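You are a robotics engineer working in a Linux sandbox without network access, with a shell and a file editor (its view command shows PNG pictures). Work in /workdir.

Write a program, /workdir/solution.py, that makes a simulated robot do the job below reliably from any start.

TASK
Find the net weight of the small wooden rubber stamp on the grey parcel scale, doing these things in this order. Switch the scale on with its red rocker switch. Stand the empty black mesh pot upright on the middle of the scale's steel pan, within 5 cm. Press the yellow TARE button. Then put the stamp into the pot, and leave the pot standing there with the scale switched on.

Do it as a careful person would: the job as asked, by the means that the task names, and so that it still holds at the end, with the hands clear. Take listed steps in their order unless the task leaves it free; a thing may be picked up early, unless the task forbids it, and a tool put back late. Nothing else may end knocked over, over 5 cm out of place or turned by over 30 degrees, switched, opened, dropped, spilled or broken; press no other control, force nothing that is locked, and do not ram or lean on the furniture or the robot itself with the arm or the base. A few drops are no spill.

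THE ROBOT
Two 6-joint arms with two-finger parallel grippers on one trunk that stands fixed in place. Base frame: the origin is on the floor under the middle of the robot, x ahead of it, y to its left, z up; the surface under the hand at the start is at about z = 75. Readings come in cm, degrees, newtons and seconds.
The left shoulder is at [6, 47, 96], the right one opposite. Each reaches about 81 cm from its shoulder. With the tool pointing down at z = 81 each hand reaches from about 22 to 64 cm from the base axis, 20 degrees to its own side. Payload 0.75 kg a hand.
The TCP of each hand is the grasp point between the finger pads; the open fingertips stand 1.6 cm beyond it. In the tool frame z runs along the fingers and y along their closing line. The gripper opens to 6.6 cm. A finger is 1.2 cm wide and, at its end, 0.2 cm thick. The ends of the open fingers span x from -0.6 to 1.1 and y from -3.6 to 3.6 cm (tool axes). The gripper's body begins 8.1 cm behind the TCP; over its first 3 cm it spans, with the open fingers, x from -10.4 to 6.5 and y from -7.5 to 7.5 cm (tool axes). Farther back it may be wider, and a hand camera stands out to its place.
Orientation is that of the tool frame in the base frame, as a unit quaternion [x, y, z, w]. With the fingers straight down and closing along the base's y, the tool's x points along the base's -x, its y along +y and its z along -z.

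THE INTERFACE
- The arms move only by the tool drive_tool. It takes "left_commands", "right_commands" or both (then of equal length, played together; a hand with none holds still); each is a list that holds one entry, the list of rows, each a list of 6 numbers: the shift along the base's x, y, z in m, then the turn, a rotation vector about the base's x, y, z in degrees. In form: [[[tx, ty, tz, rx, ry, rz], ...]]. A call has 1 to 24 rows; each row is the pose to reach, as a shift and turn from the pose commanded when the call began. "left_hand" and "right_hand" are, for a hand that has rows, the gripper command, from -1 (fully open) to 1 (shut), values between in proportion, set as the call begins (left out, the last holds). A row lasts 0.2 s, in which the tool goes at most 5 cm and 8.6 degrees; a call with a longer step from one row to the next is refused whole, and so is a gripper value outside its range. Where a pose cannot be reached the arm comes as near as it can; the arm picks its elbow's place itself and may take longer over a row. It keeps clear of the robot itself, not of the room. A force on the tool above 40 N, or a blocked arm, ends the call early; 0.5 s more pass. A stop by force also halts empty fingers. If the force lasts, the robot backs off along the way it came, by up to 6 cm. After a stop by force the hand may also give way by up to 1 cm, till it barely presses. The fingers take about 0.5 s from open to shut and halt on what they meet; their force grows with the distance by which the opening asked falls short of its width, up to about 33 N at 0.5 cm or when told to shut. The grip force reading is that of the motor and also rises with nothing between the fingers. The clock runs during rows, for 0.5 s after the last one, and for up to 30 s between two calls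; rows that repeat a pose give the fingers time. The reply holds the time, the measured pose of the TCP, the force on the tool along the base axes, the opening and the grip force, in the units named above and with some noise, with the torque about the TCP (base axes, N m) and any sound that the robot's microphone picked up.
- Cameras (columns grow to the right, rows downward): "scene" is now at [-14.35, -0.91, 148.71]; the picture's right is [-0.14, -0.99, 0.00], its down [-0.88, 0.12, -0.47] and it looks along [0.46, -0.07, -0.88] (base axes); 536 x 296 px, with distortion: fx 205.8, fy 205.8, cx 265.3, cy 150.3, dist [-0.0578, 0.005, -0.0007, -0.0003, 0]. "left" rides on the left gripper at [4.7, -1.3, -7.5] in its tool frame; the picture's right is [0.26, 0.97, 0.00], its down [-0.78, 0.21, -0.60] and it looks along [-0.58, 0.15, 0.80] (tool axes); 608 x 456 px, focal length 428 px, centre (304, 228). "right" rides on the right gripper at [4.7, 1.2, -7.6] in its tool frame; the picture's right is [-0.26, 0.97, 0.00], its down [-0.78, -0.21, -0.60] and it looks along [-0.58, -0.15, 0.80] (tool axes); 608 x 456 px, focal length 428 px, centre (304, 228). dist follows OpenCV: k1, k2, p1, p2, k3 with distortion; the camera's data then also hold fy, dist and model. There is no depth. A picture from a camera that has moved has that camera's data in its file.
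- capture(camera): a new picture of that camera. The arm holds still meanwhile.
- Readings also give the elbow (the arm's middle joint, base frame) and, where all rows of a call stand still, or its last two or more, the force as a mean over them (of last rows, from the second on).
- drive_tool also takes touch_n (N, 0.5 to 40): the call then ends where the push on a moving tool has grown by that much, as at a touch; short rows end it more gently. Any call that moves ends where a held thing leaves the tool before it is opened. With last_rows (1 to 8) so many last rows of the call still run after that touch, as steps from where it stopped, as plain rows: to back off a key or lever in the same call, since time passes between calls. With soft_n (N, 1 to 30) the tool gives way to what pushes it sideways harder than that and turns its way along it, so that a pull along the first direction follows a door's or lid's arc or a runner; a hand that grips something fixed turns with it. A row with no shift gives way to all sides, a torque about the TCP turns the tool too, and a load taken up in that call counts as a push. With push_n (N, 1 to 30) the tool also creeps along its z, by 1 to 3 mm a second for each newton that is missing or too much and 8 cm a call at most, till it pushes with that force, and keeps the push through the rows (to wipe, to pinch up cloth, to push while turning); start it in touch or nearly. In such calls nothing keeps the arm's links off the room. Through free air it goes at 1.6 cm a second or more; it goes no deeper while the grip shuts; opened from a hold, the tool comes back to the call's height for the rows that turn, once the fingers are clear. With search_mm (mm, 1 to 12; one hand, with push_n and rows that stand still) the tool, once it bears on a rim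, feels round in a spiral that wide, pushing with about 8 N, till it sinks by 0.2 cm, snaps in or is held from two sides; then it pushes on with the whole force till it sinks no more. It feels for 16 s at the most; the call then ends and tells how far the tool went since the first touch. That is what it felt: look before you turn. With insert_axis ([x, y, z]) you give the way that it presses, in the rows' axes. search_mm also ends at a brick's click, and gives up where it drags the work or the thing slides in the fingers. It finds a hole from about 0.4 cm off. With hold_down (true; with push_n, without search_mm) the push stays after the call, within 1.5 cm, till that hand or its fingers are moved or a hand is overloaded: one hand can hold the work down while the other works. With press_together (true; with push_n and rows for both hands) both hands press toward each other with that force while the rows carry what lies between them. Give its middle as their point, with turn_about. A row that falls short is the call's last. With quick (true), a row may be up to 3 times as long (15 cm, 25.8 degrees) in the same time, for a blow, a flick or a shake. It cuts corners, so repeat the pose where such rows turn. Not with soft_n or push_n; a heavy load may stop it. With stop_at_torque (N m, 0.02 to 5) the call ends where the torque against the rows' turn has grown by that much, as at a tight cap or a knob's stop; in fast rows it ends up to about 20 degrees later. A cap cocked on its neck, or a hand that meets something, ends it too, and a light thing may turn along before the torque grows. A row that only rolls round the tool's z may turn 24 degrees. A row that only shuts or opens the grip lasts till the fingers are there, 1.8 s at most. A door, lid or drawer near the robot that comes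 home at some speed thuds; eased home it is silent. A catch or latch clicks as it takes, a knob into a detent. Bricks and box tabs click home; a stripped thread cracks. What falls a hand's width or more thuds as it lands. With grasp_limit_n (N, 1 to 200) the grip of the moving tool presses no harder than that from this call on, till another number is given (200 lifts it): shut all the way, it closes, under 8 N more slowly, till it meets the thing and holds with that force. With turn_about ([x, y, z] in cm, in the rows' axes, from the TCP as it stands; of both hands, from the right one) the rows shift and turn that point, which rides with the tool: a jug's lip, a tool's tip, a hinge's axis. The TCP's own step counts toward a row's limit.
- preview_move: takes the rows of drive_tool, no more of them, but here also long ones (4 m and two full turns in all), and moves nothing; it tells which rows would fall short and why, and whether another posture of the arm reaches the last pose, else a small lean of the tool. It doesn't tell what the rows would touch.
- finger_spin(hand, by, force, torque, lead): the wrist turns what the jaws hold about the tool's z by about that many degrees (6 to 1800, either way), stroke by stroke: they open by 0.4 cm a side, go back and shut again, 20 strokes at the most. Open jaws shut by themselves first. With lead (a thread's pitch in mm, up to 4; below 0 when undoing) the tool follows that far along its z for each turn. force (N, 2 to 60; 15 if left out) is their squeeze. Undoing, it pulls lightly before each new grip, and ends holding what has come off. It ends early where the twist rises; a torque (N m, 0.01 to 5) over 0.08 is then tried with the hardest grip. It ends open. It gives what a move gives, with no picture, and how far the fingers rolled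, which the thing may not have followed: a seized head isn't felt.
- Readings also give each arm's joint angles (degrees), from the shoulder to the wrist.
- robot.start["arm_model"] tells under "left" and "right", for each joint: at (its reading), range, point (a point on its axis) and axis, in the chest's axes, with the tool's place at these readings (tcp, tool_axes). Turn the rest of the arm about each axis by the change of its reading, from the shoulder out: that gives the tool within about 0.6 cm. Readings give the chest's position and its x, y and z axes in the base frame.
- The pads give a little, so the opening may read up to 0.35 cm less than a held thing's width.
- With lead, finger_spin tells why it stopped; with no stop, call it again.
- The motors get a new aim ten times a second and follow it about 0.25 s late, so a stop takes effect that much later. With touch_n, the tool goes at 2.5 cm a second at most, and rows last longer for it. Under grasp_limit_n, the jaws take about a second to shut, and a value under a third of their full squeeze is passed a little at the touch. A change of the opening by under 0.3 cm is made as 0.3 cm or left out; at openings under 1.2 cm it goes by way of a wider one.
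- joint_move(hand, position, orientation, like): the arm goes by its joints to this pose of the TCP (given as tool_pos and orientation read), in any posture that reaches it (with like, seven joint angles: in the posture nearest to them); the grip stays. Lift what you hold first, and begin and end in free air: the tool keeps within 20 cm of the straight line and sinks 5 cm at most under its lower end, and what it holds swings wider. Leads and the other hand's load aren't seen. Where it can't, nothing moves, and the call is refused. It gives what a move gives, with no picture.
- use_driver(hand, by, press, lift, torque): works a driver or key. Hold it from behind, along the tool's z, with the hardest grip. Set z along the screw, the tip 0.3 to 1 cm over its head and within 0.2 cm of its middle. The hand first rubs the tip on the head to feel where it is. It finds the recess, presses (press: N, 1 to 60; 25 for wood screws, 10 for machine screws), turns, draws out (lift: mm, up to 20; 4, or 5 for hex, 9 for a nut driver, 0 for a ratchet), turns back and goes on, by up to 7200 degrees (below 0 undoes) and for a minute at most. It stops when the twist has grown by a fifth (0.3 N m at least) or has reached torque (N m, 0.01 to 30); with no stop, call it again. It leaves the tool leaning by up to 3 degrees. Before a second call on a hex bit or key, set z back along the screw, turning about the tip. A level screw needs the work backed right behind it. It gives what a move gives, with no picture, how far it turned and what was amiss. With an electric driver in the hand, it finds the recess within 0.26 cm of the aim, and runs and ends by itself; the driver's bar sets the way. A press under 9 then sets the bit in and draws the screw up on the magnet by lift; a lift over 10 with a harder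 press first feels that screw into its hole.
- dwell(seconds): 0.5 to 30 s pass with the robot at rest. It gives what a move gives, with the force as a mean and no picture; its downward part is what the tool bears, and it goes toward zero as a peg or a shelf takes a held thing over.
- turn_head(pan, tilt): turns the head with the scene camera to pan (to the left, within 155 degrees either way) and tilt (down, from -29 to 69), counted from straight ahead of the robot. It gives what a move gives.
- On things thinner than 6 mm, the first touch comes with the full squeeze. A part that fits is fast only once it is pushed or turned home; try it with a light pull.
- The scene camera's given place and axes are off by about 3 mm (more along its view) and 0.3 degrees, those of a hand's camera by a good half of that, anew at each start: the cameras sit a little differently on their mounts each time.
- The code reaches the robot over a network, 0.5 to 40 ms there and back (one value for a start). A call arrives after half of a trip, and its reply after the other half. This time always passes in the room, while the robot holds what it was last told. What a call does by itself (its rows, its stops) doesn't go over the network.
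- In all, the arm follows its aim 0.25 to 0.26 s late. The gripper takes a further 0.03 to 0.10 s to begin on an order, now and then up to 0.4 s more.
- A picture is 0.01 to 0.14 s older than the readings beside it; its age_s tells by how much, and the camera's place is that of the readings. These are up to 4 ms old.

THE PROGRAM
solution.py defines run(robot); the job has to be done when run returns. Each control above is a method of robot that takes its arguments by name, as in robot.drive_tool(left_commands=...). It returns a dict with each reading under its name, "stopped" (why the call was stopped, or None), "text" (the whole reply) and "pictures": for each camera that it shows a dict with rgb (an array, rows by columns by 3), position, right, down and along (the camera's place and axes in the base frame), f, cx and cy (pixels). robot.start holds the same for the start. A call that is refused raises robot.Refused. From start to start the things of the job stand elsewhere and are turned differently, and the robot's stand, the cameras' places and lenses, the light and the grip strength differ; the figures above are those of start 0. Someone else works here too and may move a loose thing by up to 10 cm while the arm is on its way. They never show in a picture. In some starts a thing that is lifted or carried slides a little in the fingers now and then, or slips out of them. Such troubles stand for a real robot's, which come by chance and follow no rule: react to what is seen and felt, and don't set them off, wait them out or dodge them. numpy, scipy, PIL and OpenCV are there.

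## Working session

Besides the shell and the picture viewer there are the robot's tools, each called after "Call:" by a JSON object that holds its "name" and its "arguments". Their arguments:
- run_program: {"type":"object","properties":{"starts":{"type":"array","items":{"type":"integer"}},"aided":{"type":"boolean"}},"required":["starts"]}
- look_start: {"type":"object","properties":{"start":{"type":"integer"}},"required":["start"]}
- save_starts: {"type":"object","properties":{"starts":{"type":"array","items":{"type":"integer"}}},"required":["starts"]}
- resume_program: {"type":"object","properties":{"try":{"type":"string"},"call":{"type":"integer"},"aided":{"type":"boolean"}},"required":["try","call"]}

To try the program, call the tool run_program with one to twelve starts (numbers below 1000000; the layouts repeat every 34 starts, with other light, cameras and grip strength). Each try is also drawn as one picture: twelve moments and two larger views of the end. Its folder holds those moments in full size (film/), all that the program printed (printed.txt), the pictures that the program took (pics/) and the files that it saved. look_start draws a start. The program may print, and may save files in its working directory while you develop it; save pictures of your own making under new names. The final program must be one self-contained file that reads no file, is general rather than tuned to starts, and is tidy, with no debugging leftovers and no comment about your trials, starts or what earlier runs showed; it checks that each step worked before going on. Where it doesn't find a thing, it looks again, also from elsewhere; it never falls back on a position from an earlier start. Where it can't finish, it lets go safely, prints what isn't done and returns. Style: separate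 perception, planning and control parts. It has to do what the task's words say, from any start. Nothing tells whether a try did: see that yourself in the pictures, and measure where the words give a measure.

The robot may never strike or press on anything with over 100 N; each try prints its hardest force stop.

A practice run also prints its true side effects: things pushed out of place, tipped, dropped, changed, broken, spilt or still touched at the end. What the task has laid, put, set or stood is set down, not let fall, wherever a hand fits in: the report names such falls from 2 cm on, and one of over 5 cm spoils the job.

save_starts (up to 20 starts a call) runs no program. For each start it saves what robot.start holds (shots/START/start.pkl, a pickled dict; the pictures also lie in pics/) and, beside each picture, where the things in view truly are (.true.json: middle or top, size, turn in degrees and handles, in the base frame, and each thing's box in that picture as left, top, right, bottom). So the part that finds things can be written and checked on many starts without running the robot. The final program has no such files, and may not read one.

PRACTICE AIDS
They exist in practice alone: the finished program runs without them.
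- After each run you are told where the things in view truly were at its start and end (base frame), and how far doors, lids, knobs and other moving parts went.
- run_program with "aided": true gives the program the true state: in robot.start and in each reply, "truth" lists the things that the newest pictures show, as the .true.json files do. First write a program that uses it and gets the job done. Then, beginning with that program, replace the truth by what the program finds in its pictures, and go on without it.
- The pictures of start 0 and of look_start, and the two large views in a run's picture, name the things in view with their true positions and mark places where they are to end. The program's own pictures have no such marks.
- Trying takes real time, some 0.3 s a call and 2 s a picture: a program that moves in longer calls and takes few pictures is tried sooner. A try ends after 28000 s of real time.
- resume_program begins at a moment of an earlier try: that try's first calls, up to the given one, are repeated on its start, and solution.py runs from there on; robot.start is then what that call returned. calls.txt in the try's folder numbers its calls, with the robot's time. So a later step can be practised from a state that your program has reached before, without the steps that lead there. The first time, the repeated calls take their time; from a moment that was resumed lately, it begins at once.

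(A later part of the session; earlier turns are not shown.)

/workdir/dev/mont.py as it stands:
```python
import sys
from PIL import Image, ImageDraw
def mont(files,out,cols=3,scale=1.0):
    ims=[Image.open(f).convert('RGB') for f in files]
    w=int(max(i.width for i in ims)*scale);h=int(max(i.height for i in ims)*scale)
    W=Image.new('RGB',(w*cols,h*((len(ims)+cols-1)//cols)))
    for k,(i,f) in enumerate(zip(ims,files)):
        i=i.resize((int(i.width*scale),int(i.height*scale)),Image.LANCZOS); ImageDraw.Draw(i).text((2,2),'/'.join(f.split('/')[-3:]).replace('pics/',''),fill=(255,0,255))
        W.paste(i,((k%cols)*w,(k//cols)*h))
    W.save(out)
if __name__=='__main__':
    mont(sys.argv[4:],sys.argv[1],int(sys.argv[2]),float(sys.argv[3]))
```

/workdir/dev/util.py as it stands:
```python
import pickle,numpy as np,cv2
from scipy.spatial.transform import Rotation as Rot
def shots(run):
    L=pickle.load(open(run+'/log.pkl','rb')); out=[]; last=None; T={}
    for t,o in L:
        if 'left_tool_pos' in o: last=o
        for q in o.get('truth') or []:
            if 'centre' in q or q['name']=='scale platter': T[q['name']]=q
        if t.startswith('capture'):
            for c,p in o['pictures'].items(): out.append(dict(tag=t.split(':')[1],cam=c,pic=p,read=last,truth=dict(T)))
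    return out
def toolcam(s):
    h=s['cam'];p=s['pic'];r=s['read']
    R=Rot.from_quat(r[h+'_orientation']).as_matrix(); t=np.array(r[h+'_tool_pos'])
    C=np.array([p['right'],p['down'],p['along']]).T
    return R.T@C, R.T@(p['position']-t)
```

View /workdir/m0.png

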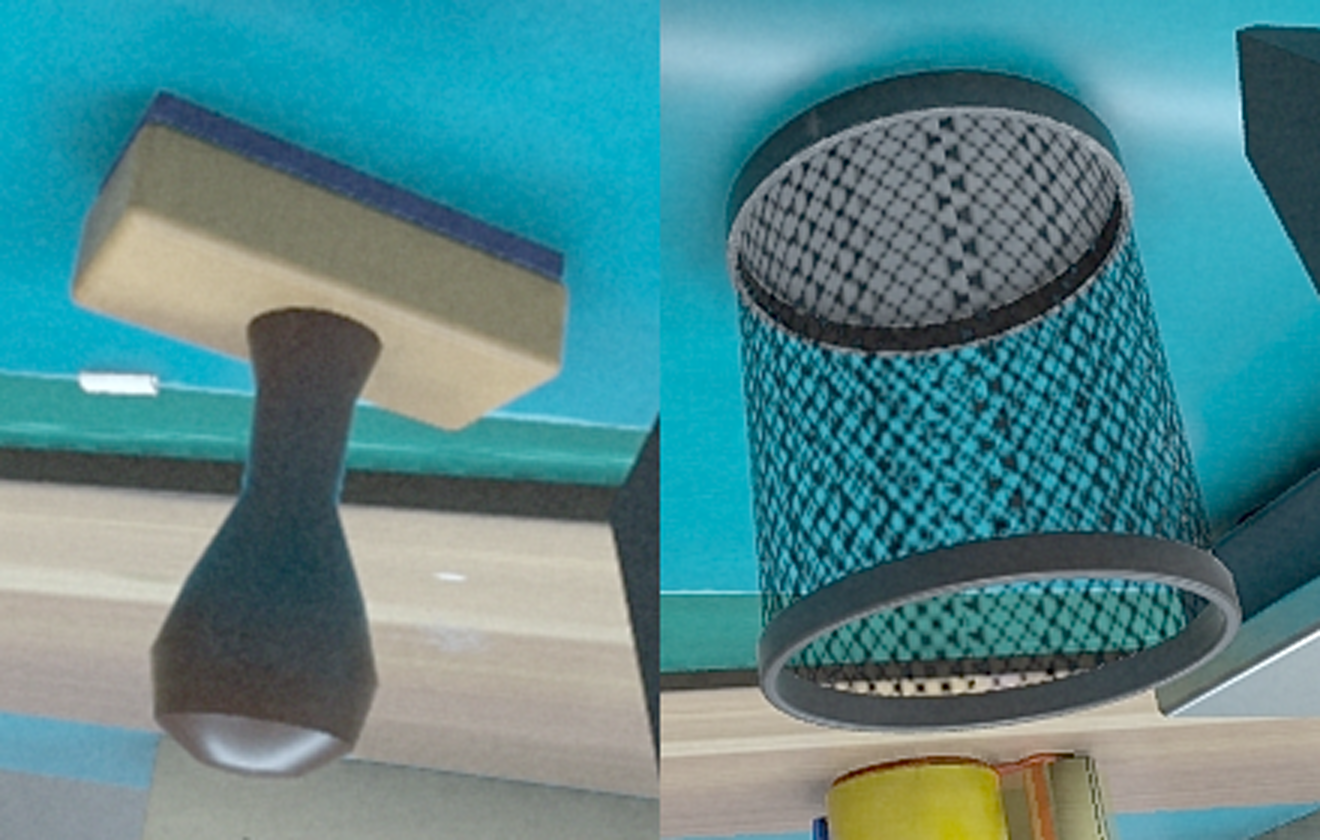

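```bash
cd /workdir
mkdir -p src; cat > src/a_head.py <<'E'
"""Weigh a rubber stamp in a tared pot on a parcel scale.

Lengths are in cm and angles in degrees unless a name says otherwise. The file has four parts:
the shapes of the things, perception, planning and control.
"""
from dataclasses import dataclass, replace
from functools import cached_property
from itertools import product

import cv2
import numpy as np
from scipy.spatial.transform import Rotation

UP = np.array([0.0, 0.0, 1.0])


def turn(vector):
    """The rotation matrix of a rotation vector in degrees."""
    return Rotation.from_rotvec(np.asarray(vector, float), degrees=True).as_matrix()


def turn_vector(matrix):
    return Rotation.from_matrix(matrix).as_rotvec(degrees=True)


def unit(vector):
    return vector / (np.linalg.norm(vector, axis=-1, keepdims=True) + 1e-12)


def flat(vector):
    return np.asarray(vector, float) * (1.0, 1.0, 0.0)


def heading(vector):
    return np.degrees(np.arctan2(vector[1], vector[0]))


def angle_between(a, b):
    return np.degrees(np.arccos(np.clip(unit(a) @ unit(b), -1.0, 1.0)))


@dataclass(frozen=True)
class Pose:
    """A frame: its origin and its axes (the columns of R) in the frame above it."""
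    p: np.ndarray
    R: np.ndarray

    def __call__(self, points):
        return np.asarray(points, float) @ self.R.T + self.p

    def __matmul__(self, other):
        return Pose(self(other.p), self.R @ other.R)

    @property
    def inverse(self):
        return Pose(-self.p @ self.R, self.R.T)

    @property
    def lean(self):
        return angle_between(self.R[:, 2], UP)

    def shifted(self, shift):
        return Pose(self.p + shift, self.R)

    def turned(self, vector, about=None):
        about = self.p if about is None else about
        R = turn(vector)
        return Pose(about + R @ (self.p - about), R @ self.R)


E
cat > src/b_shapes.py <<'E'
# ---------------------------------------------------------------------------------------------
# Shapes: each thing is a few convex parts in its own frame
# ---------------------------------------------------------------------------------------------

# Colour mixes (red, green, blue) in which a part is brighter than what lies around it.
CHANNELS = {
    "light": (0.33, 0.34, 0.33),
    "dark": (0.0, -0.5, -0.5),
    "steel": (0.8, 0.0, 0.2),
    "red": (1.0, -0.5, -0.5),
    "yellow": (0.5, 0.5, -1.0),
    "wood": (0.7, 0.0, -0.7),
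}


@dataclass(frozen=True)
class Part:
    name: str
    corners: np.ndarray
    channel: str = None  # None: the part only hides others
    weight: float = 1.0
    solid: bool = True


def box(xs, ys, zs):
    return np.array(list(product(xs, ys, zs)), float)


def lathe(*profile, sides=36):
    """The corners of a round body, from its (radius, height) profile."""
    angles = np.arange(sides) * 2 * np.pi / sides
    return np.array([(r * np.cos(a), r * np.sin(a), z) for r, z in profile for a in angles])


def finger(side, opening):
    """A finger's wedge in the tool frame."""
    tip = box((-0.25, 0.75), (0.0, 0.2), (1.6,))
    root = box((-1.7, 2.2), (0.0, 2.0), (-3.9,))
    return (np.vstack([tip, root]) + (0.0, opening / 2, 0.0)) * (1.0, side, 1.0)


def finger_root(side, opening):
    return (box((-2.4, 2.6), (0.0, 5.0), (-4.2, -6.2)) + (0.0, opening / 2, 0.0)) * (1.0, side, 1.0)


FINGERTIP = np.array([0.25, 0.0, 1.6])

# The scale: the origin is the middle of the pan's top, the control panel lies toward -y.
PAN_HEIGHT = 5.8
PAN_HALF = np.array([18.5, 13.0])
ROCKER = np.array([12.7, -16.35, -1.0])
TARE = np.array([6.25, -16.35, -1.0])
DISPLAY = box((-7.6, 2.4), (-17.9, -14.75), (-1.6,))
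SCALE = (
    Part("pan", box((-18.5, 18.5), (-13.0, 13.0), (0.0,)), "steel", 0.3),
    Part("rocker", ROCKER + box((-1.4, 1.4), (-0.75, 0.75), (0.0, -0.5)), "red"),
    Part("tare", TARE + box((-1.4, 1.4), (-1.0, 1.0), (0.0, -0.5)), "yellow"),
    Part("display", DISPLAY, "light"),
)

# The pot and the stamp: the origin is the middle of the foot.
POT_HEIGHT, POT_RADIUS, POT_FLOOR = 9.8, 4.0, 0.4
POT = (
    Part("rim", lathe((POT_RADIUS, POT_HEIGHT), (POT_RADIUS, 9.2)), "dark", solid=False),
    Part("foot", lathe((POT_RADIUS, 0.0), (POT_RADIUS, 0.9)), "dark", 0.7),
)
KNOB_HEIGHT, KNOB_RADIUS = 6.3, 1.3
STAMP = (
    Part("block", box((-3.0, 3.0), (-1.4, 1.4), (0.5, 2.0)), "wood"),
    Part("neck", lathe((0.8, 2.0), (0.6, 4.3), sides=12)),
    Part("knob", lathe((0.6, 4.3), (KNOB_RADIUS, KNOB_HEIGHT), (1.15, 7.0), (0.5, 7.45), sides=24), "dark"),
)


E
cat > src/c_vision.py <<'E'
# ---------------------------------------------------------------------------------------------
# Perception
# ---------------------------------------------------------------------------------------------

class View:
    """A picture, its camera's pose, and the pixels that show the robot or what it holds."""

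    def __init__(self, picture, camera=None, pivot=None):
        self.rgb = np.asarray(picture["rgb"], np.float32)
        self.camera = camera or camera_pose(picture)
        self.pivot = self.camera.p if pivot is None else pivot  # the camera's errors turn about it
        self.focal = np.array([picture["f"], picture.get("fy", picture["f"])])
        self.centre = np.array([picture["cx"], picture["cy"]]) - 0.5
        self.distortion = picture.get("dist")
        self.blocked = np.ones(self.rgb.shape[:2], np.uint8)
        self.blocked[3:-3, 3:-3] = 0
        self._images = {}

    def project(self, points):
        q = self.camera.inverse(points)
        xy = q[..., :2] / np.maximum(q[..., 2:], 0.3)
        if self.distortion is not None:
            k1, k2, p1, p2, k3 = self.distortion
            r2 = np.minimum((xy ** 2).sum(-1, keepdims=True), 3.0)
            skew = 2 * (xy @ (p2, p1))[..., None]
            xy = xy * (1 + r2 * (k1 + r2 * (k2 + r2 * k3)) + skew) + r2 * (p2, p1)
        return xy * self.focal + self.centre

    def pixel_size(self, point):
        return max(self.camera.inverse(point)[2], 1.0) / self.focal[0]

    def block(self, corners, margin):
        """Leave out the pixels of a convex body and so many pixels around it."""
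        hull = cv2.convexHull(np.round(self.project(corners)).astype(np.int32))
        cv2.fillConvexPoly(self.blocked, hull, 1)
        cv2.polylines(self.blocked, [hull], True, 1, 2 * margin + 1)

    def pixels(self, uv):
        """The rows and columns of points, held within the picture."""
        height, width = self.blocked.shape
        return (np.clip(uv[..., 1] + 0.5, 0, height - 1).astype(int),
                np.clip(uv[..., 0] + 0.5, 0, width - 1).astype(int))

    def shows(self, uv):
        return self.blocked[self.pixels(uv)] == 0

    def image(self, channel, blur):
        if (channel, blur) not in self._images:
            mixed = self.rgb @ np.float32(CHANNELS[channel])
            self._images[channel, blur] = cv2.GaussianBlur(mixed, (0, 0), blur)
        return self._images[channel, blur]

    def slopes(self, channel, blur):
        """Where a channel falls: vectors of length near 1 at clear edges, and near 0 elsewhere."""
        rows, columns = np.gradient(self.image(channel, blur))
        fall = -np.dstack([columns, rows]) * (2.5 * blur)
        fall /= np.linalg.norm(fall, axis=2, keepdims=True) + 15.0
        return fall * (self.blocked == 0)[..., None]


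def camera_pose(picture):
    axes = np.array([picture["right"], picture["down"], picture["along"]], float).T
    return Pose(np.array(picture["position"], float), Rotation.from_matrix(axes).as_matrix())


def sample(image, uv):
    return cv2.remap(image, uv.astype(np.float32), None, cv2.INTER_LINEAR, borderMode=cv2.BORDER_REPLICATE)


def outline(view, shape, pose, spacing):
    """Per part, points on its silhouette (in the thing's frame) and their outward picture normals."""
    hulls = []
    for part in shape:
        uv = view.project(pose(part.corners)).astype(np.float32)
        order = cv2.convexHull(uv, returnPoints=False)[:, 0]
        hulls.append((part, part.corners[order], uv[order], pose(part.corners)[:, 2].mean()))
    for part, corners, uv, height in hulls:
        if part.channel is None or len(corners) < 3:
            continue
        ends = np.concatenate([[0.0], np.cumsum(np.linalg.norm(np.roll(uv, -1, 0) - uv, axis=1))])
        count = int(np.clip(ends[-1] / spacing, 20, 300))
        along = (np.arange(count) + 0.5) * ends[-1] / count
        side = np.clip(np.searchsorted(ends, along) - 1, 0, len(corners) - 1)
        share = (along - ends[side]) / (ends[side + 1] - ends[side] + 1e-9)
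        step = (np.roll(corners, -1, 0) - corners)[side]
        points = corners[side] + share[:, None] * step
        at = view.project(pose(points))
        tangents = unit(view.project(pose(points + 0.05 * unit(step))) - at)
        normals = tangents[:, ::-1] * (1.0, -1.0)
        seen = np.ones(count, bool)
        for other, _, hull, other_height in hulls:
            if other.solid and other_height > height + 0.2:
                seen &= [cv2.pointPolygonTest(hull, (float(u), float(v)), True) < -1 for u, v in at]
        yield part, points[seen], normals[seen]


def nearest_edges(view, channel, uv, normals, span):
    """How far along each normal the channel falls most sharply, and by how much it falls there."""
    blur = 0.8 if span <= 5 else 1.5
    offsets = np.arange(-span - 2, span + 2.1, 0.5)
    lines = uv[:, None] + offsets[:, None] * normals[:, None]
    tangents = (normals[:, ::-1] * (1.0, -1.0))[:, None]
    profile = sum(sample(view.image(channel, blur), lines + k * tangents) for k in (-1.5, 0.0, 1.5)) / 3
    fall = (profile[:, :-4] - profile[:, 4:]) * 1.5 * blur * view.shows(lines)[:, 2:-2]
    offsets = offsets[2:-2]
    peaks = (fall[:, 1:-1] >= fall[:, :-2]) & (fall[:, 1:-1] > fall[:, 2:])
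    best = 1 + np.argmax(fall[:, 1:-1] * peaks * np.exp(-0.7 * (offsets[1:-1] / span) ** 2), axis=1)
    before, top, after = (fall[np.arange(len(uv)), best + k] for k in (-1, 0, 1))
    between = np.clip(0.5 * (before - after) / np.minimum(before - 2 * top + after, -1e-6), -0.5, 0.5)
    return offsets[best] + 0.5 * between, top * peaks[np.arange(len(uv)), best - 1]


@dataclass(frozen=True)
class Doubt:
    """How far a guessed pose may be off: across, up, in its yaw, and by a turn about the view's pivot."""
    across: float
    up: float
    yaw: float
    aim: float


@dataclass(frozen=True)
class Fit:
    pose: Pose  # where the thing is, if the camera is turned by -skew
    skew: np.ndarray  # the turn about the view's pivot that takes the pose to what the picture shows
    seen: Pose  # where the thing is, if the camera is right
    support: dict  # per part, the share of its visible outline that lies on an edge
    visible: dict  # per part, the share of its outline that is in view

    @cached_property
    def score(self):
        """The mean support of the parts, each counted as far as it is in view."""
        weights = {name: min(1.0, 2 * share) for name, share in self.visible.items()}
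        return sum(self.support[name] * w for name, w in weights.items()) / max(sum(weights.values()), 1.0)


def fit_shape(view, shape, guess, doubt, spans=(12, 8, 4, 2.5, 2.5), spacing=5.0):
    """Move a shape from a guessed pose till its outline lies on the picture's edges."""
    sigma = np.array([doubt.across, doubt.across, doubt.up, doubt.yaw] + 3 * [doubt.aim]) + 1e-6

    def poses(x):
        x = x * sigma
        pose = guess.turned(x[3] * UP).shifted(x[:3])
        return pose, pose.turned(x[4:], view.pivot)

    def edges(x, span):
        pose = poses(x)[1]
        for part, points, normals in outline(view, shape, pose, spacing):
            uv = view.project(pose(points))
            shown = view.shows(uv)
            offsets, falls = np.zeros((2, 0))
            if shown.any():
                offsets, falls = nearest_edges(view, part.channel, uv[shown], normals[shown], span)
            yield part, points[shown], normals[shown], uv[shown], offsets, falls, shown.mean() if len(uv) else 0.0

    x = np.zeros(7)
    for span in spans:
        found = [(points, normals, (uv * normals).sum(1) + offsets, part.weight * np.clip(falls / 20 - 0.2, 0, 1))
                 for part, points, normals, uv, offsets, falls, _ in edges(x, span)]
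        points, normals, targets, weights = (np.concatenate(column) for column in zip(*found))

        def misses(x):
            return (view.project(poses(x)[1](points)) * normals).sum(1) - targets

        slopes = np.array([(misses(x + 0.01 * e) - misses(x)) / 0.01 for e in np.eye(7)]).T
        for scale in (span, span / 2, span / 4, span / 4):
            miss = misses(x)
            w = 0.3 * weights / (1 + (miss / max(scale, 0.8)) ** 2) ** 2 / max(1.0, span / 3) ** 2
            x = x - np.linalg.solve((slopes.T * w) @ slopes + np.eye(7), (slopes.T * w) @ miss + x)

    support, visible = {}, {}
    for part, _, _, _, offsets, falls, share in edges(x, 3):
        support[part.name] = float(np.mean((abs(offsets) < 1.5) & (falls > 8))) if len(falls) else 0.0
        visible[part.name] = share
    pose, seen = poses(x)
    return Fit(pose, (x * sigma)[4:], seen, support, visible)


def likely_poses(view, shape, guesses, radius, blur, count):
    """Slide each guess over a level square; return the poses whose outlines best follow the picture's slopes."""
    step = 1.3 * blur * view.pixel_size(guesses[0].p)
    ticks = np.arange(-radius, radius + 1e-6, step)
    shifts = box(ticks, ticks, (0.0,))
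    slopes = {part.channel: view.slopes(part.channel, blur) for part in shape if part.channel}
    scores = np.zeros((len(guesses), len(shifts)))
    for score, guess in zip(scores, guesses):
        for part, points, normals in outline(view, shape, guess, 8.0 * blur):
            if len(points):
                uv = view.project(guess(points) + shifts[:, None])
                score += (slopes[part.channel][view.pixels(uv)] * normals).sum(2).mean(1)
    best, which = scores.max(0), scores.argmax(0)
    poses = []
    for _ in range(count):
        k = best.argmax()
        poses.append(guesses[which[k]].shifted(shifts[k]))
        best[np.linalg.norm(shifts - shifts[k], axis=1) < 4 * step] = -np.inf
    return poses


E
cat > dev/lib.py <<'E'
import sys,os; sys.path.insert(0,'/workdir/dev')
from util import *
import glob as _g
exec(compile(''.join(open(f).read() for f in sorted(_g.glob('/workdir/src/*.py'))),'src','exec'))
np.set_printoptions(precision=2,suppress=True,linewidth=200)
def toolpose(s):
    h=s['cam'];r=s['read']; return Pose(np.array(r[h+'_tool_pos']),Rot.from_quat(r[h+'_orientation']).as_matrix())
def hview(s,mask=True):
    T=toolpose(s); v=View(s['pic'],pivot=T.p); op=s['read'][s['cam']+'_opening']
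    if mask:
        for sg in(-1,1): v.block(T(finger(sg,op)),12); v.block(T(finger_root(sg,op)),12)
    return v
def truepose(T,name):
    if name=='scale': t=T['scale platter']; return Pose(np.array(t['top']),turn(UP*t['yaw']))
    t=T['pen pot' if name=='pot' else 'rubber stamp']; return Pose(np.array(t['centre'][:2]+[t['foot_top_z'][0]]),turn(UP*t['yaw']))
def draw(v,shape,pose,im=None,col=(255,0,255),k=1):
    if im is None:
        im=v.rgb.astype(np.uint8).copy(); im[v.blocked>0]=im[v.blocked>0]//2+np.uint8([50,0,0])
        if k!=1: im=cv2.resize(im,None,fx=k,fy=k,interpolation=cv2.INTER_CUBIC)
    for part,P,N in outline(v,shape,pose,5):
        for u,n in zip(v.project(pose(P)),N):
            u=(u+.5)*k-.5
            if abs(u).max()<5000: cv2.circle(im,tuple(np.round(u).astype(int)),1,col,-1)
    return im
def save(ims,out='m0.png',cols=4,scale=1.):
    h=max(i.shape[0] for i in ims);w=max(i.shape[1] for i in ims); cols=min(cols,len(ims))
    W=np.zeros((h*((len(ims)+cols-1)//cols),w*cols,3),np.uint8)
    for k,i in enumerate(ims): W[(k//cols)*h:(k//cols)*h+i.shape[0],(k%cols)*w:(k%cols)*w+i.shape[1]]=i
    cv2.imwrite('/workdir/'+out,cv2.resize(W,None,fx=scale,fy=scale,interpolation=cv2.INTER_AREA)[...,::-1])
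def startshots(s):
    import json
    d=pickle.load(open(f'/workdir/shots/{s}/start.pkl','rb')); T={}
    for c in ['scene','left','right']:
        for t in json.load(open(f'/workdir/shots/{s}/pics/000_{c}.true.json'))['things']:
            if 'centre' in t or t['name']=='scale platter': T[t['name']]=t
    return {c:dict(cam=c,pic=d['pictures'][c],read=d,truth=T,tag='start') for c in d['pictures']}
E
cat > dev/c4.py <<'E'
from lib import *
import time
S=shots('runs/005_start2'); ims=[]
for s in S:
    if s['tag']=='fing': continue
    name={'panel':'scale'}.get(s['tag'],s['tag']); shape={'scale':SCALE,'pot':POT,'stamp':STAMP}[name]
    v=hview(s); g=truepose(s['truth'],name); t0=time.time()
    key=[p for p in shape if p.name not in('pan','foot')]
    c=likely_poses(v,key,[g.shifted(UP*z).turned(UP*a) for z in(-1,0,1) for a in((-4,0,4) if name=='scale' else (0,))],4,2.5,2)
    f=max([fit_shape(v,shape,q,Doubt(2,1.5,2 if name!='stamp' else 10,4)) for q in c],key=lambda f:f.score)
    print(name,'%.1fs'%(time.time()-t0),'dp',f.pose.p-g.p,'skew',f.skew,'tool',f.skew@toolpose(s).R,'%.2f'%f.score,{k:round(x,2) for k,x in f.support.items()})
    ims.append(draw(v,shape,f.seen))
save(ims,cols=5,scale=.6)
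E
python3 dev/c4.py
```

```text
scale 0.1s dp [-0.44  0.58 -0.27] skew [-1.64  3.17  1.1 ] tool [ 3.44  1.03 -1.02] 0.79 {'pan': 0.4, 'rocker': 1.0, 'tare': 0.77, 'display': 1.0}
scale 0.1s dp [-1.39  0.34  0.11] skew [-0.82  2.28  3.76] tool [ 3.53  1.02 -2.55] 0.75 {'pan': 0.55, 'rocker': 1.0, 'tare': 0.58, 'display': 0.9}
scale 0.2s dp [0.8  0.62 0.09] skew [-0.98  3.34 -2.1 ] tool [1.9  1.63 3.21] 0.69 {'pan': 0.51, 'rocker': 0.0, 'tare': 1.0, 'display': 0.52}
scale 0.1s dp [-0.06  1.   -0.09] skew [-4.04  3.13  1.73] tool [ 5.12 -0.7  -1.56] 0.73 {'pan': 0.0, 'rocker': 1.0, 'tare': 0.77, 'display': 0.91}
scale 0.2s dp [ 0.08  0.56 -0.28] skew [-0.92  2.19  1.29] tool [ 2.19  0.87 -1.33] 0.63 {'pan': 0.11, 'rocker': 0.0, 'tare': 0.93, 'display': 0.62}
scale 0.2s dp [-0.78  1.79  0.11] skew [-3.34  0.27  1.3 ] tool [-2.72  1.38 -1.89] 0.84 {'pan': 0.96, 'rocker': 1.0, 'tare': 0.57, 'display': 1.0}
scale 0.2s dp [ 1.02  1.88 -0.01] skew [-1.74  1.33 -1.49] tool [-2.57 -0.61  0.2 ] 0.90 {'pan': 0.55, 'rocker': 1.0, 'tare': 1.0, 'display': 0.87}
scale 0.2s dp [ 0.45  1.37 -0.04] skew [-0.49  1.32  2.02] tool [ 0.18 -0.55 -2.39] 0.80 {'pan': 0.14, 'rocker': 0.95, 'tare': 0.93, 'display': 0.8}
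stamp 0.1s dp [-0.09  0.04 -0.62] skew [-0.5   2.53  0.04] tool [-0.29 -2.54 -0.36] 0.75 {'block': 0.68, 'knob': 0.83}
stamp 0.1s dp [-0.17  0.38 -0.51] skew [-0.08  2.28  0.15] tool [ 0.15 -2.26 -0.32] 0.81 {'block': 0.67, 'knob': 0.96}
stamp 0.1s dp [ 0.07  0.55 -0.82] skew [-0.19  2.4   0.5 ] tool [ 0.28 -2.29 -0.85] 0.82 {'block': 0.67, 'knob': 0.98}
stamp 0.1s dp [ 0.19  0.69 -0.79] skew [0.45 2.5  0.55] tool [ 0.93 -2.35 -0.6 ] 0.78 {'block': 0.6, 'knob': 0.96}
stamp 0.1s dp [-0.97  0.25  0.15] skew [-1.97 -2.22  0.35] tool [ 1.29 -2.68 -0.32] 0.64 {'block': 0.5, 'knob': 0.77}
stamp 0.1s dp [ 0.37  0.68 -0.58] skew [-0.55  2.41  0.32] tool [ 1.01  2.16 -0.72] 0.71 {'block': 0.9, 'knob': 0.51}
stamp 0.1s dp [ 0.4   1.29 -0.89] skew [ 0.03 -0.02  0.56] tool [-0.36 -0.01 -0.43] 0.72 {'block': 0.89, 'knob': 0.55}
pot 0.0s dp [-0.66 -0.07  0.23] skew [0.77 1.27 0.08] tool [-1.27  0.75 -0.09] 0.87 {'rim': 0.9, 'foot': 0.84}
pot 0.0s dp [-0.48 -0.25  0.55] skew [1.75 0.54 0.04] tool [-1.63 -0.34 -0.76] 0.79 {'rim': 1.0, 'foot': 0.58}
pot 0.0s dp [-0.24 -0.34 -0.29] skew [ 1.24  1.26 -0.36] tool [-1.69  0.53  0.31] 0.75 {'rim': 0.66, 'foot': 0.84}
pot 0.0s dp [ 0.07 -0.62 -0.52] skew [ 0.25  0.37 -0.14] tool [-0.3   0.22  0.29] 0.88 {'rim': 0.86, 'foot': 0.9}
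pot 0.0s dp [-0.61 -0.33 -0.06] skew [ 2.28 -1.17 -0.3 ] tool [0.55 2.43 0.68] 0.59 {'rim': 0.79, 'foot': 0.38}
pot 0.1s dp [-0.06 -0.07  0.14] skew [-0.07  0.59 -0.15] tool [ 0.35 -0.46  0.21] 0.77 {'rim': 1.0, 'foot': 0.54}
pot 0.1s dp [-0.03 -0.33  0.08] skew [ 0.02 -0.06  0.09] tool [ 0.01  0.06 -0.08] 0.82 {'rim': 1.0, 'foot': 0.65}
```

View /workdir/m0.png

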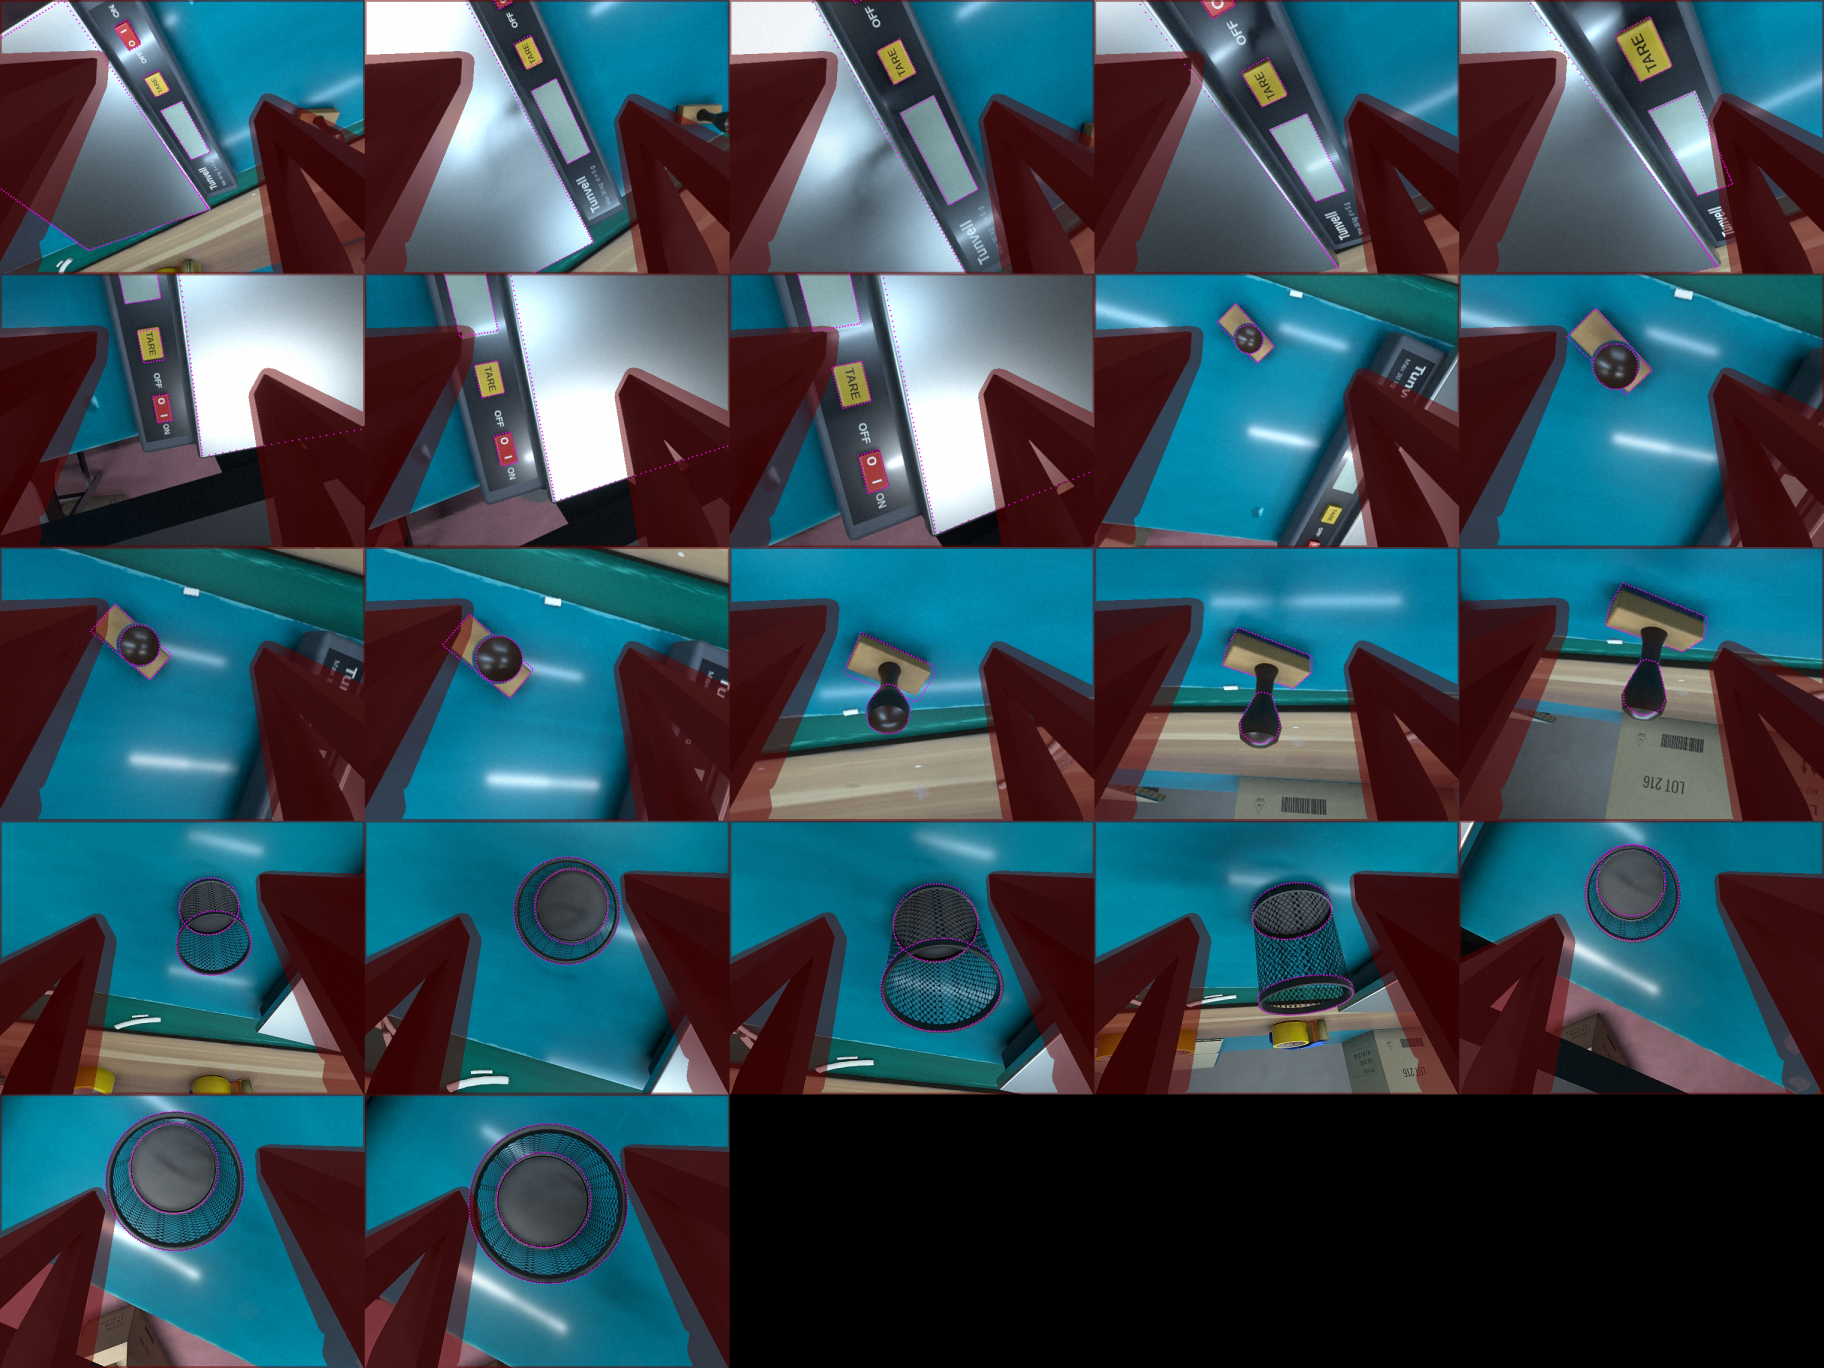

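```bash
cd /workdir; cat > dev/c5.py <<'E'
from lib import *
from scipy.optimize import least_squares
from scipy.sparse import lil_matrix
which=sys.argv[1]
def mk_scale(d):
    rk=box((-d['rl'],d['rl']),(-d['rw'],d['rw']),(0,-d['rh']))@turn([0,-8,0]).T+[d['rx'],d['ry'],d['rz']]
    return (Part("pan", box((-d['px'],d['px']), (-d['py'],d['py']), (0.0,)), "steel", 0.3),
    Part("rocker", rk, "red"),
    Part("tare", np.array([d['tx'],d['ty'],d['tz']]) + box((-d['tl'],d['tl']), (-d['tw'],d['tw']), (0.0, -d['th'])), "yellow"),
    Part("display", box((d['x0'],d['x1']),(d['y0'],d['y1']),(d['z'],)), "light"))
def mk_pot(d):
    return (Part("rim", lathe((4.0, 9.8), (4.0, d['rb'])), "dark", solid=False),Part("foot", lathe((d['fr'], d['f0']), (d['fr'], d['f1'])), "dark", 0.7))
def mk_stamp(d):
    return (Part("block", np.vstack([box((-d['l'], d['l']), (-d['w'],d['w']), (d['z0'], d['z1']))]), "wood"),
    Part("neck", lathe((0.8, 2.0), (0.6, 4.3), sides=12)),
    Part("knob", lathe((d['r0'], d['h0']), (d['r1'],d['h1']), (d['r2'],d['h2']), (d['r3'], 7.45), sides=24), "dark"))
mk,D,SG={'scale':(mk_scale,dict(rl=1.4,rw=.75,rh=.4,rx=12.7,ry=-16.35,rz=-1.,px=18.5,py=13,tx=6.25,ty=-16.35,tz=-1,tl=1.4,tw=1.,th=.4,x0=-7.6,x1=2.4,y0=-17.9,y1=-14.75,z=-1.6),dict(px=.01,rx=.02,tx=.02,ry=.02,ty=.02,tz=.02)),
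 'pot':(mk_pot,dict(rb=9.2,fr=4,f0=0,f1=.9),dict(f0=.01)),
 'stamp':(mk_stamp,dict(l=3,w=1.4,z0=.5,z1=2.,r0=.6,h0=4.3,r1=1.3,h1=6.3,r2=1.15,h2=7.0,r3=.5),dict(l=.01))}[which]
S=[s for s in shots('runs/005_start2')+shots('runs/004_start4') if {'panel':'scale','sw20':'scale','st':'stamp'}.get(s['tag'],s['tag'])==which]
for k in range(24):
    q=startshots(k); S+=[q['left'],q['right']] if which=='scale' else [q['left' if which=='stamp' else 'right']]
names=list(D); d0=np.array([D[n] for n in names],float); sg=np.array([SG.get(n,.3) for n in names]); d=d0.copy()
V=[hview(s) for s in S]
for it in range(3):
    shape=mk(dict(zip(names,d))); data=[]
    for s,v in zip(S,V):
        g=truepose(s['truth'],which); key=[p for p in shape if p.name not in('pan','foot')]
        c=likely_poses(v,key,[g.shifted(UP*z).turned(UP*a) for z in(-1,0,1) for a in((-4,0,4) if which=='scale' else (0,))],4,2.5,2)
        f=max([fit_shape(v,shape,q,Doubt(2,1.5,2 if which!='stamp' else 10,4)) for q in c],key=lambda f:f.score)
        vis=sorted(f.visible.values())
        if f.score<.62 or vis[-2]<.7: continue
        obs={}
        for part,P,N in outline(v,shape,f.seen,5):
            uv=v.project(f.seen(P)); ok=v.shows(uv)
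            if ok.sum()<5: continue
            o,fa=nearest_edges(v,part.channel,uv[ok],N[ok],4)
            obs[part.name]=(uv[ok]+o[:,None]*N[ok])[fa>15]
        data.append((v,f.seen,obs,f.pose.p-g.p,f.skew))
    def res(x):
        shape={p.name:p for p in mk(dict(zip(names,x[:len(d)])))}; r=[(x[:len(d)]-d0)/sg*3]
        for k,(v,pose,obs,_,_) in enumerate(data):
            y=x[len(d)+6*k:][:6]; pose=pose.turned(y[3:]).shifted(y[:3])
            for n,U in obs.items():
                uv=v.project(pose(shape[n].corners)); H=uv[cv2.convexHull(uv.astype(np.float32),returnPoints=False)[:,0]]
                t=unit(np.roll(H,-1,0)-H); nn=t[:,::-1]*(1,-1)
                e=((U[:,None]-H)*nn).sum(2).max(1) if len(U) else np.zeros(0)
                r.append(np.sign(e)*np.sqrt(np.log1p(e*e))*shape[n].weight**.5)
            r.append(y*[1,1,1,.3,.3,.3])
        return np.concatenate(r)
    x0=np.r_[d,np.zeros(6*len(data))]; A=lil_matrix((len(res(x0)),len(x0))); A[:,:len(d)]=1; row=len(d)
    for k,q in enumerate(data):
        n=sum(len(u) for u in q[2].values())+6; A[row:row+n,len(d)+6*k:len(d)+6*k+6]=1; row+=n
    o=least_squares(res,x0,jac_sparsity=A,diff_step=None,max_nfev=15,x_scale='jac',tr_options=dict(maxiter=500)); d=o.x[:len(d)]
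    print(len(data),'rms %.2f'%o.fun.std(),{n:round(float(a),2) for n,a in zip(names,d)})
    dp=np.array([q[3] for q in data]); print('dp mean',dp.mean(0),'sd',dp.std(0),'skew sd',np.array([q[4] for q in data]).std(0))
E
(python3 dev/c5.py scale > /tmp/a.txt & python3 dev/c5.py pot; python3 dev/c5.py stamp; wait; cat /tmp/a.txt)
```

```text
13 rms 0.56 {'rb': 9.24, 'fr': 3.89, 'f0': 0.0, 'f1': 1.08}
dp mean [-0.    0.29  0.05] sd [0.46 0.79 0.44] skew sd [0.93 1.31 0.3 ]
14 rms 0.55 {'rb': 9.38, 'fr': 3.88, 'f0': 0.0, 'f1': 1.04}
dp mean [-0.11  0.25  0.22] sd [0.43 0.83 0.46] skew sd [0.98 1.35 0.25]
13 rms 0.50 {'rb': 9.38, 'fr': 3.85, 'f0': -0.0, 'f1': 1.07}
dp mean [-0.23  0.26  0.24] sd [0.43 0.88 0.48] skew sd [0.87 1.31 0.24]
20 rms 0.48 {'l': 3.0, 'w': 1.29, 'z0': 0.34, 'z1': 2.0, 'r0': 0.62, 'h0': 4.31, 'r1': 1.3, 'h1': 6.17, 'r2': 1.22, 'h2': 7.18, 'r3': 0.45}
dp mean [-0.34  0.15 -0.04] sd [1.05 1.14 0.64] skew sd [0.67 1.47 0.46]
20 rms 0.47 {'l': 3.0, 'w': 1.28, 'z0': 0.29, 'z1': 1.95, 'r0': 0.63, 'h0': 4.31, 'r1': 1.33, 'h1': 6.25, 'r2': 1.21, 'h2': 7.29, 'r3': 0.49}
dp mean [-0.01  0.42 -0.61] sd [0.98 0.8  0.32] skew sd [1.07 1.51 0.46]
20 rms 0.47 {'l': 3.0, 'w': 1.29, 'z0': 0.28, 'z1': 1.92, 'r0': 0.62, 'h0': 4.28, 'r1': 1.34, 'h1': 6.26, 'r2': 1.2, 'h2': 7.31, 'r3': 0.5}
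dp mean [-0.02  0.33 -0.87] sd [0.95 0.76 0.42] skew sd [1.33 1.66 0.47]
20 rms 0.32 {'rl': 1.37, 'rw': 0.78, 'rh': 0.34, 'rx': 12.69, 'ry': -16.35, 'rz': -1.0, 'px': 18.5, 'py': 13.18, 'tx': 6.26, 'ty': -16.35, 'tz': -1.0, 'tl': 1.39, 'tw': 0.99, 'th': 0.25, 'x0': -7.43, 'x1': 2.6, 'y0': -17.94, 'y1': -14.72, 'z': -1.47}
dp mean [-0.04  0.84 -0.09] sd [0.88 0.77 0.5 ] skew sd [1.26 1.72 1.6 ]
20 rms 0.28 {'rl': 1.37, 'rw': 0.79, 'rh': 0.32, 'rx': 12.69, 'ry': -16.35, 'rz': -0.88, 'px': 18.5, 'py': 13.28, 'tx': 6.25, 'ty': -16.35, 'tz': -1.0, 'tl': 1.4, 'tw': 1.0, 'th': 0.16, 'x0': -7.39, 'x1': 2.58, 'y0': -17.97, 'y1': -14.75, 'z': -1.46}
dp mean [-0.09  0.61  0.01] sd [0.96 0.83 0.31] skew sd [1.33 2.16 1.33]
20 rms 0.24 {'rl': 1.37, 'rw': 0.79, 'rh': 0.3, 'rx': 12.69, 'ry': -16.35, 'rz': -0.88, 'px': 18.5, 'py': 13.29, 'tx': 6.25, 'ty': -16.35, 'tz': -1.0, 'tl': 1.4, 'tw': 1.0, 'th': 0.15, 'x0': -7.38, 'x1': 2.58, 'y0': -17.97, 'y1': -14.75, 'z': -1.46}
dp mean [-0.22  0.52 -0.  ] sd [0.95 0.84 0.32] skew sd [1.37 2.04 1.21]
```

```bash
cd /workdir; sed -i "s/dict(rl=1.4,rw=.75,rh=.4,rx=12.7,ry=-16.35,rz=-1.,px=18.5,py=13,tx=6.25,ty=-16.35,tz=-1,tl=1.4,tw=1.,th=.4,x0=-7.6,x1=2.4,y0=-17.9,y1=-14.75,z=-1.6),dict(px=.01,/dict(rl=1.37,rw=.79,rh=.3,rx=12.7,ry=-16.35,rz=-.88,px=18.8,py=13.3,tx=6.25,ty=-16.35,tz=-1,tl=1.4,tw=1.,th=.15,x0=-7.4,x1=2.6,y0=-17.95,y1=-14.75,z=-1.46),dict(/; s/dict(l=3,w=1.4,z0=.5,z1=2.,r0=.6,h0=4.3,r1=1.3,h1=6.3,r2=1.15,h2=7.0,r3=.5)/dict(l=2.9,w=1.25,z0=.5,z1=2.,r0=.6,h0=4.3,r1=1.3,h1=6.3,r2=1.15,h2=7.2,r3=.5)/;s/dict(rb=9.2,fr=4,f0=0,f1=.9)/dict(rb=9.3,fr=3.9,f0=0,f1=1.0)/" dev/c5.py; (python3 dev/c5.py scale > /tmp/a.txt & python3 dev/c5.py stamp|tail -2; python3 dev/c5.py pot | tail -2; wait; tail -2 /tmp/a.txt)
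cat > dev/c6.py <<'E'
from lib import *
from scipy.optimize import least_squares
S=[s for s in shots('runs/005_start2') if s['tag']=='fing' and s['read'][s['cam']+'_opening']>3.5]
for k in range(24):
    q=startshots(k); S+=[q['left'],q['right']]
def fing(d,sg,op):
    return (np.vstack([box(d[0:2],(0,d[2]),(d[3],)),box(d[4:6],(0,d[6]),(-3.9,))])+(0,op/2,0))*(1,sg,1)
d0=np.array([-.25,.75,.2,1.6,-1.7,2.2,2.0]); d=d0.copy()
for it in range(3):
    data=[]
    for s in S:
        T=toolpose(s); op=s['read'][s['cam']+'_opening']; v=View(s['pic'],T.inverse@camera_pose(s['pic']))
        v.blocked[330:]=1; v.blocked[:,:40]=1; v.blocked[:,-40:]=1
        shape=[Part(str(sg),fing(d,sg,op),'dark',solid=False) for sg in(-1,1)]
        f=fit_shape(v,shape,Pose(np.zeros(3),np.eye(3)),Doubt(.2,.2,.2,0),spans=(20,14,8,4,2.5),spacing=4)
        obs={}
        for part,P,N in outline(v,shape,f.seen,4):
            uv=v.project(f.seen(P)); ok=v.shows(uv); o,fa=nearest_edges(v,part.channel,uv[ok],N[ok],6)
            obs[int(part.name)]=(uv[ok]+o[:,None]*N[ok])[fa>15]
        data.append((v,f,obs,op,s['cam']))
    def res(x):
        r=[(x[:7]-d0)]
        for k,(v,f,obs,op,_) in enumerate(data):
            y=x[7+3*k:][:3]; pose=f.seen.shifted(y); r.append(pose.p/.17)
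            for sg,U in obs.items():
                uv=v.project(pose(fing(x[:7],sg,op))); H=uv[cv2.convexHull(uv.astype(np.float32),returnPoints=False)[:,0]]
                t=unit(np.roll(H,-1,0)-H); e=((U[:,None]-H)*(t[:,::-1]*(1,-1))).sum(2).max(1); r.append(np.sign(e)*np.sqrt(np.log1p(e*e)))
        return np.concatenate(r)
    o=least_squares(res,np.r_[d,np.zeros(3*len(data))],max_nfev=8); d=o.x[:7]
    print(d,o.fun.std(),'scores',np.sort([q[1].score for q in data])[[0,1,2,10,25]])
    for h in('left','right'):
        P=np.array([q[1].seen.p for q in data[6:] if q[4]==h]); print(h,P.mean(0),P.std(0),abs(P).max(0))
print([q[1].seen.p for q in data[:6]])
E
python3 dev/c6.py
```

```text
20 rms 0.44 {'l': 2.9, 'w': 1.24, 'z0': 0.29, 'z1': 1.88, 'r0': 0.64, 'h0': 4.25, 'r1': 1.3, 'h1': 6.15, 'r2': 1.16, 'h2': 7.09, 'r3': 0.61}
dp mean [-0.39 -0.1   0.04] sd [0.83 0.89 0.36] skew sd [1.41 1.61 0.44]
14 rms 0.49 {'rb': 9.33, 'fr': 3.85, 'f0': -0.0, 'f1': 1.05}
dp mean [-0.24  0.24  0.27] sd [0.52 0.89 0.43] skew sd [1.26 1.48 0.35]
20 rms 0.19 {'rl': 1.38, 'rw': 0.78, 'rh': 0.36, 'rx': 12.7, 'ry': -16.35, 'rz': -0.81, 'px': 18.77, 'py': 13.28, 'tx': 6.25, 'ty': -16.35, 'tz': -1.0, 'tl': 1.41, 'tw': 1.01, 'th': 0.12, 'x0': -7.48, 'x1': 2.55, 'y0': -17.97, 'y1': -14.74, 'z': -1.46}
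dp mean [-0.16  0.29 -0.25] sd [0.81 0.7  0.29] skew sd [1.22 2.04 1.2 ]
[-0.09  0.89  0.13  1.55 -1.23  2.02  2.41] 0.5897308032945415 scores [0.35 0.36 0.36 0.42 0.46]
left [ 0.19 -0.08 -0.18] [0.13 0.09 0.09] [0.49 0.27 0.43]
right [ 0.09  0.01 -0.22] [0.12 0.09 0.09] [0.31 0.22 0.47]
[-0.09  0.91  0.12  1.52 -1.19  2.03  2.35] 0.700772992245795 scores [0.72 0.72 0.73 0.77 0.79]
left [ 0.05 -0.11 -0.  ] [0.14 0.09 0.12] [0.38 0.29 0.3 ]
right [-0.04  0.03 -0.04] [0.13 0.09 0.13] [0.32 0.25 0.31]
[-0.09  0.91  0.1   1.51 -1.18  2.04  2.33] 0.7274870151506522 scores [0.72 0.74 0.74 0.77 0.79]
left [ 0.05 -0.12  0.02] [0.14 0.09 0.12] [0.37 0.3  0.28]
right [-0.05  0.04 -0.02] [0.13 0.09 0.13] [0.33 0.25 0.29]
[array([-0.13, -0.16,  0.01]), array([-0.11, -0.13,  0.01]), array([-0.11, -0.16,  0.01]), array([ 0.08, -0.05,  0.03]), array([ 0.1 , -0.07,  0.  ]), array([ 0.12, -0.07, -0.06])]
```

```bash
cd /workdir; python3 - <<'E'
s=open('dev/c6.py').read()
s=s.replace("np.vstack([box(d[0:2],(0,d[2]),(d[3],)),box(d[4:6],(0,d[6]),(-3.9,))])","np.vstack([box(d[0:2],(0,),(d[3],)),box(d[0:2],(d[2],),(d[7],)),box(d[4:6],(0,),(-3.9,)),box((d[4],d[8]),(d[6],),(-3.9,))])")
s=s.replace("d0=np.array([-.25,.75,.2,1.6,-1.7,2.2,2.0])","d0=np.array([-.15,.82,.2,1.6,-1.3,2.1,2.0,1.55,2.1])").replace("x[:7]","x[:9]").replace("x[7+3","x[9+3")
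s+='''
ims=[]
for v,f,obs,op,_ in data[6:8]:
    shape=[Part(str(sg),fing(d,sg,op),'dark',solid=False) for sg in(-1,1)]
    ims.append(draw(v,shape,f.seen,k=2)[120:600,150:1100])
save(ims,cols=2)
'''
open('dev/c6.py','w').write(s)
E
python3 dev/c6.py
```

```text
[-0.08  0.91  0.07  1.53 -1.19  2.1   2.23  1.54  2.07] 0.7004828815730545 scores [0.63 0.7  0.7  0.76 0.79]
left [ 0.12 -0.11 -0.04] [0.14 0.09 0.12] [0.43 0.29 0.34]
right [ 0.02  0.03 -0.08] [0.13 0.09 0.13] [0.27 0.25 0.36]
[-0.08  0.93  0.07  1.5  -1.17  2.1   2.25  1.49  2.07] 0.7431522163318806 scores [0.71 0.73 0.74 0.77 0.78]
left [ 0.05 -0.12  0.01] [0.14 0.09 0.12] [0.37 0.3  0.29]
right [-0.04  0.04 -0.04] [0.13 0.09 0.12] [0.32 0.25 0.3 ]
[-0.08  0.94  0.1   1.5  -1.16  2.1   2.29  1.41  2.05] 0.7573812063608361 scores [0.71 0.73 0.73 0.76 0.78]
left [ 0.05 -0.12  0.02] [0.14 0.09 0.12] [0.37 0.3  0.27]
right [-0.05  0.05 -0.02] [0.13 0.09 0.12] [0.33 0.25 0.29]
[array([-0.14, -0.16,  0.01]), array([-0.11, -0.14, -0.  ]), array([-0.1 , -0.17, -0.  ]), array([ 0.08, -0.05,  0.03]), array([ 0.1 , -0.05, -0.01]), array([ 0.14, -0.06, -0.1 ])]
```

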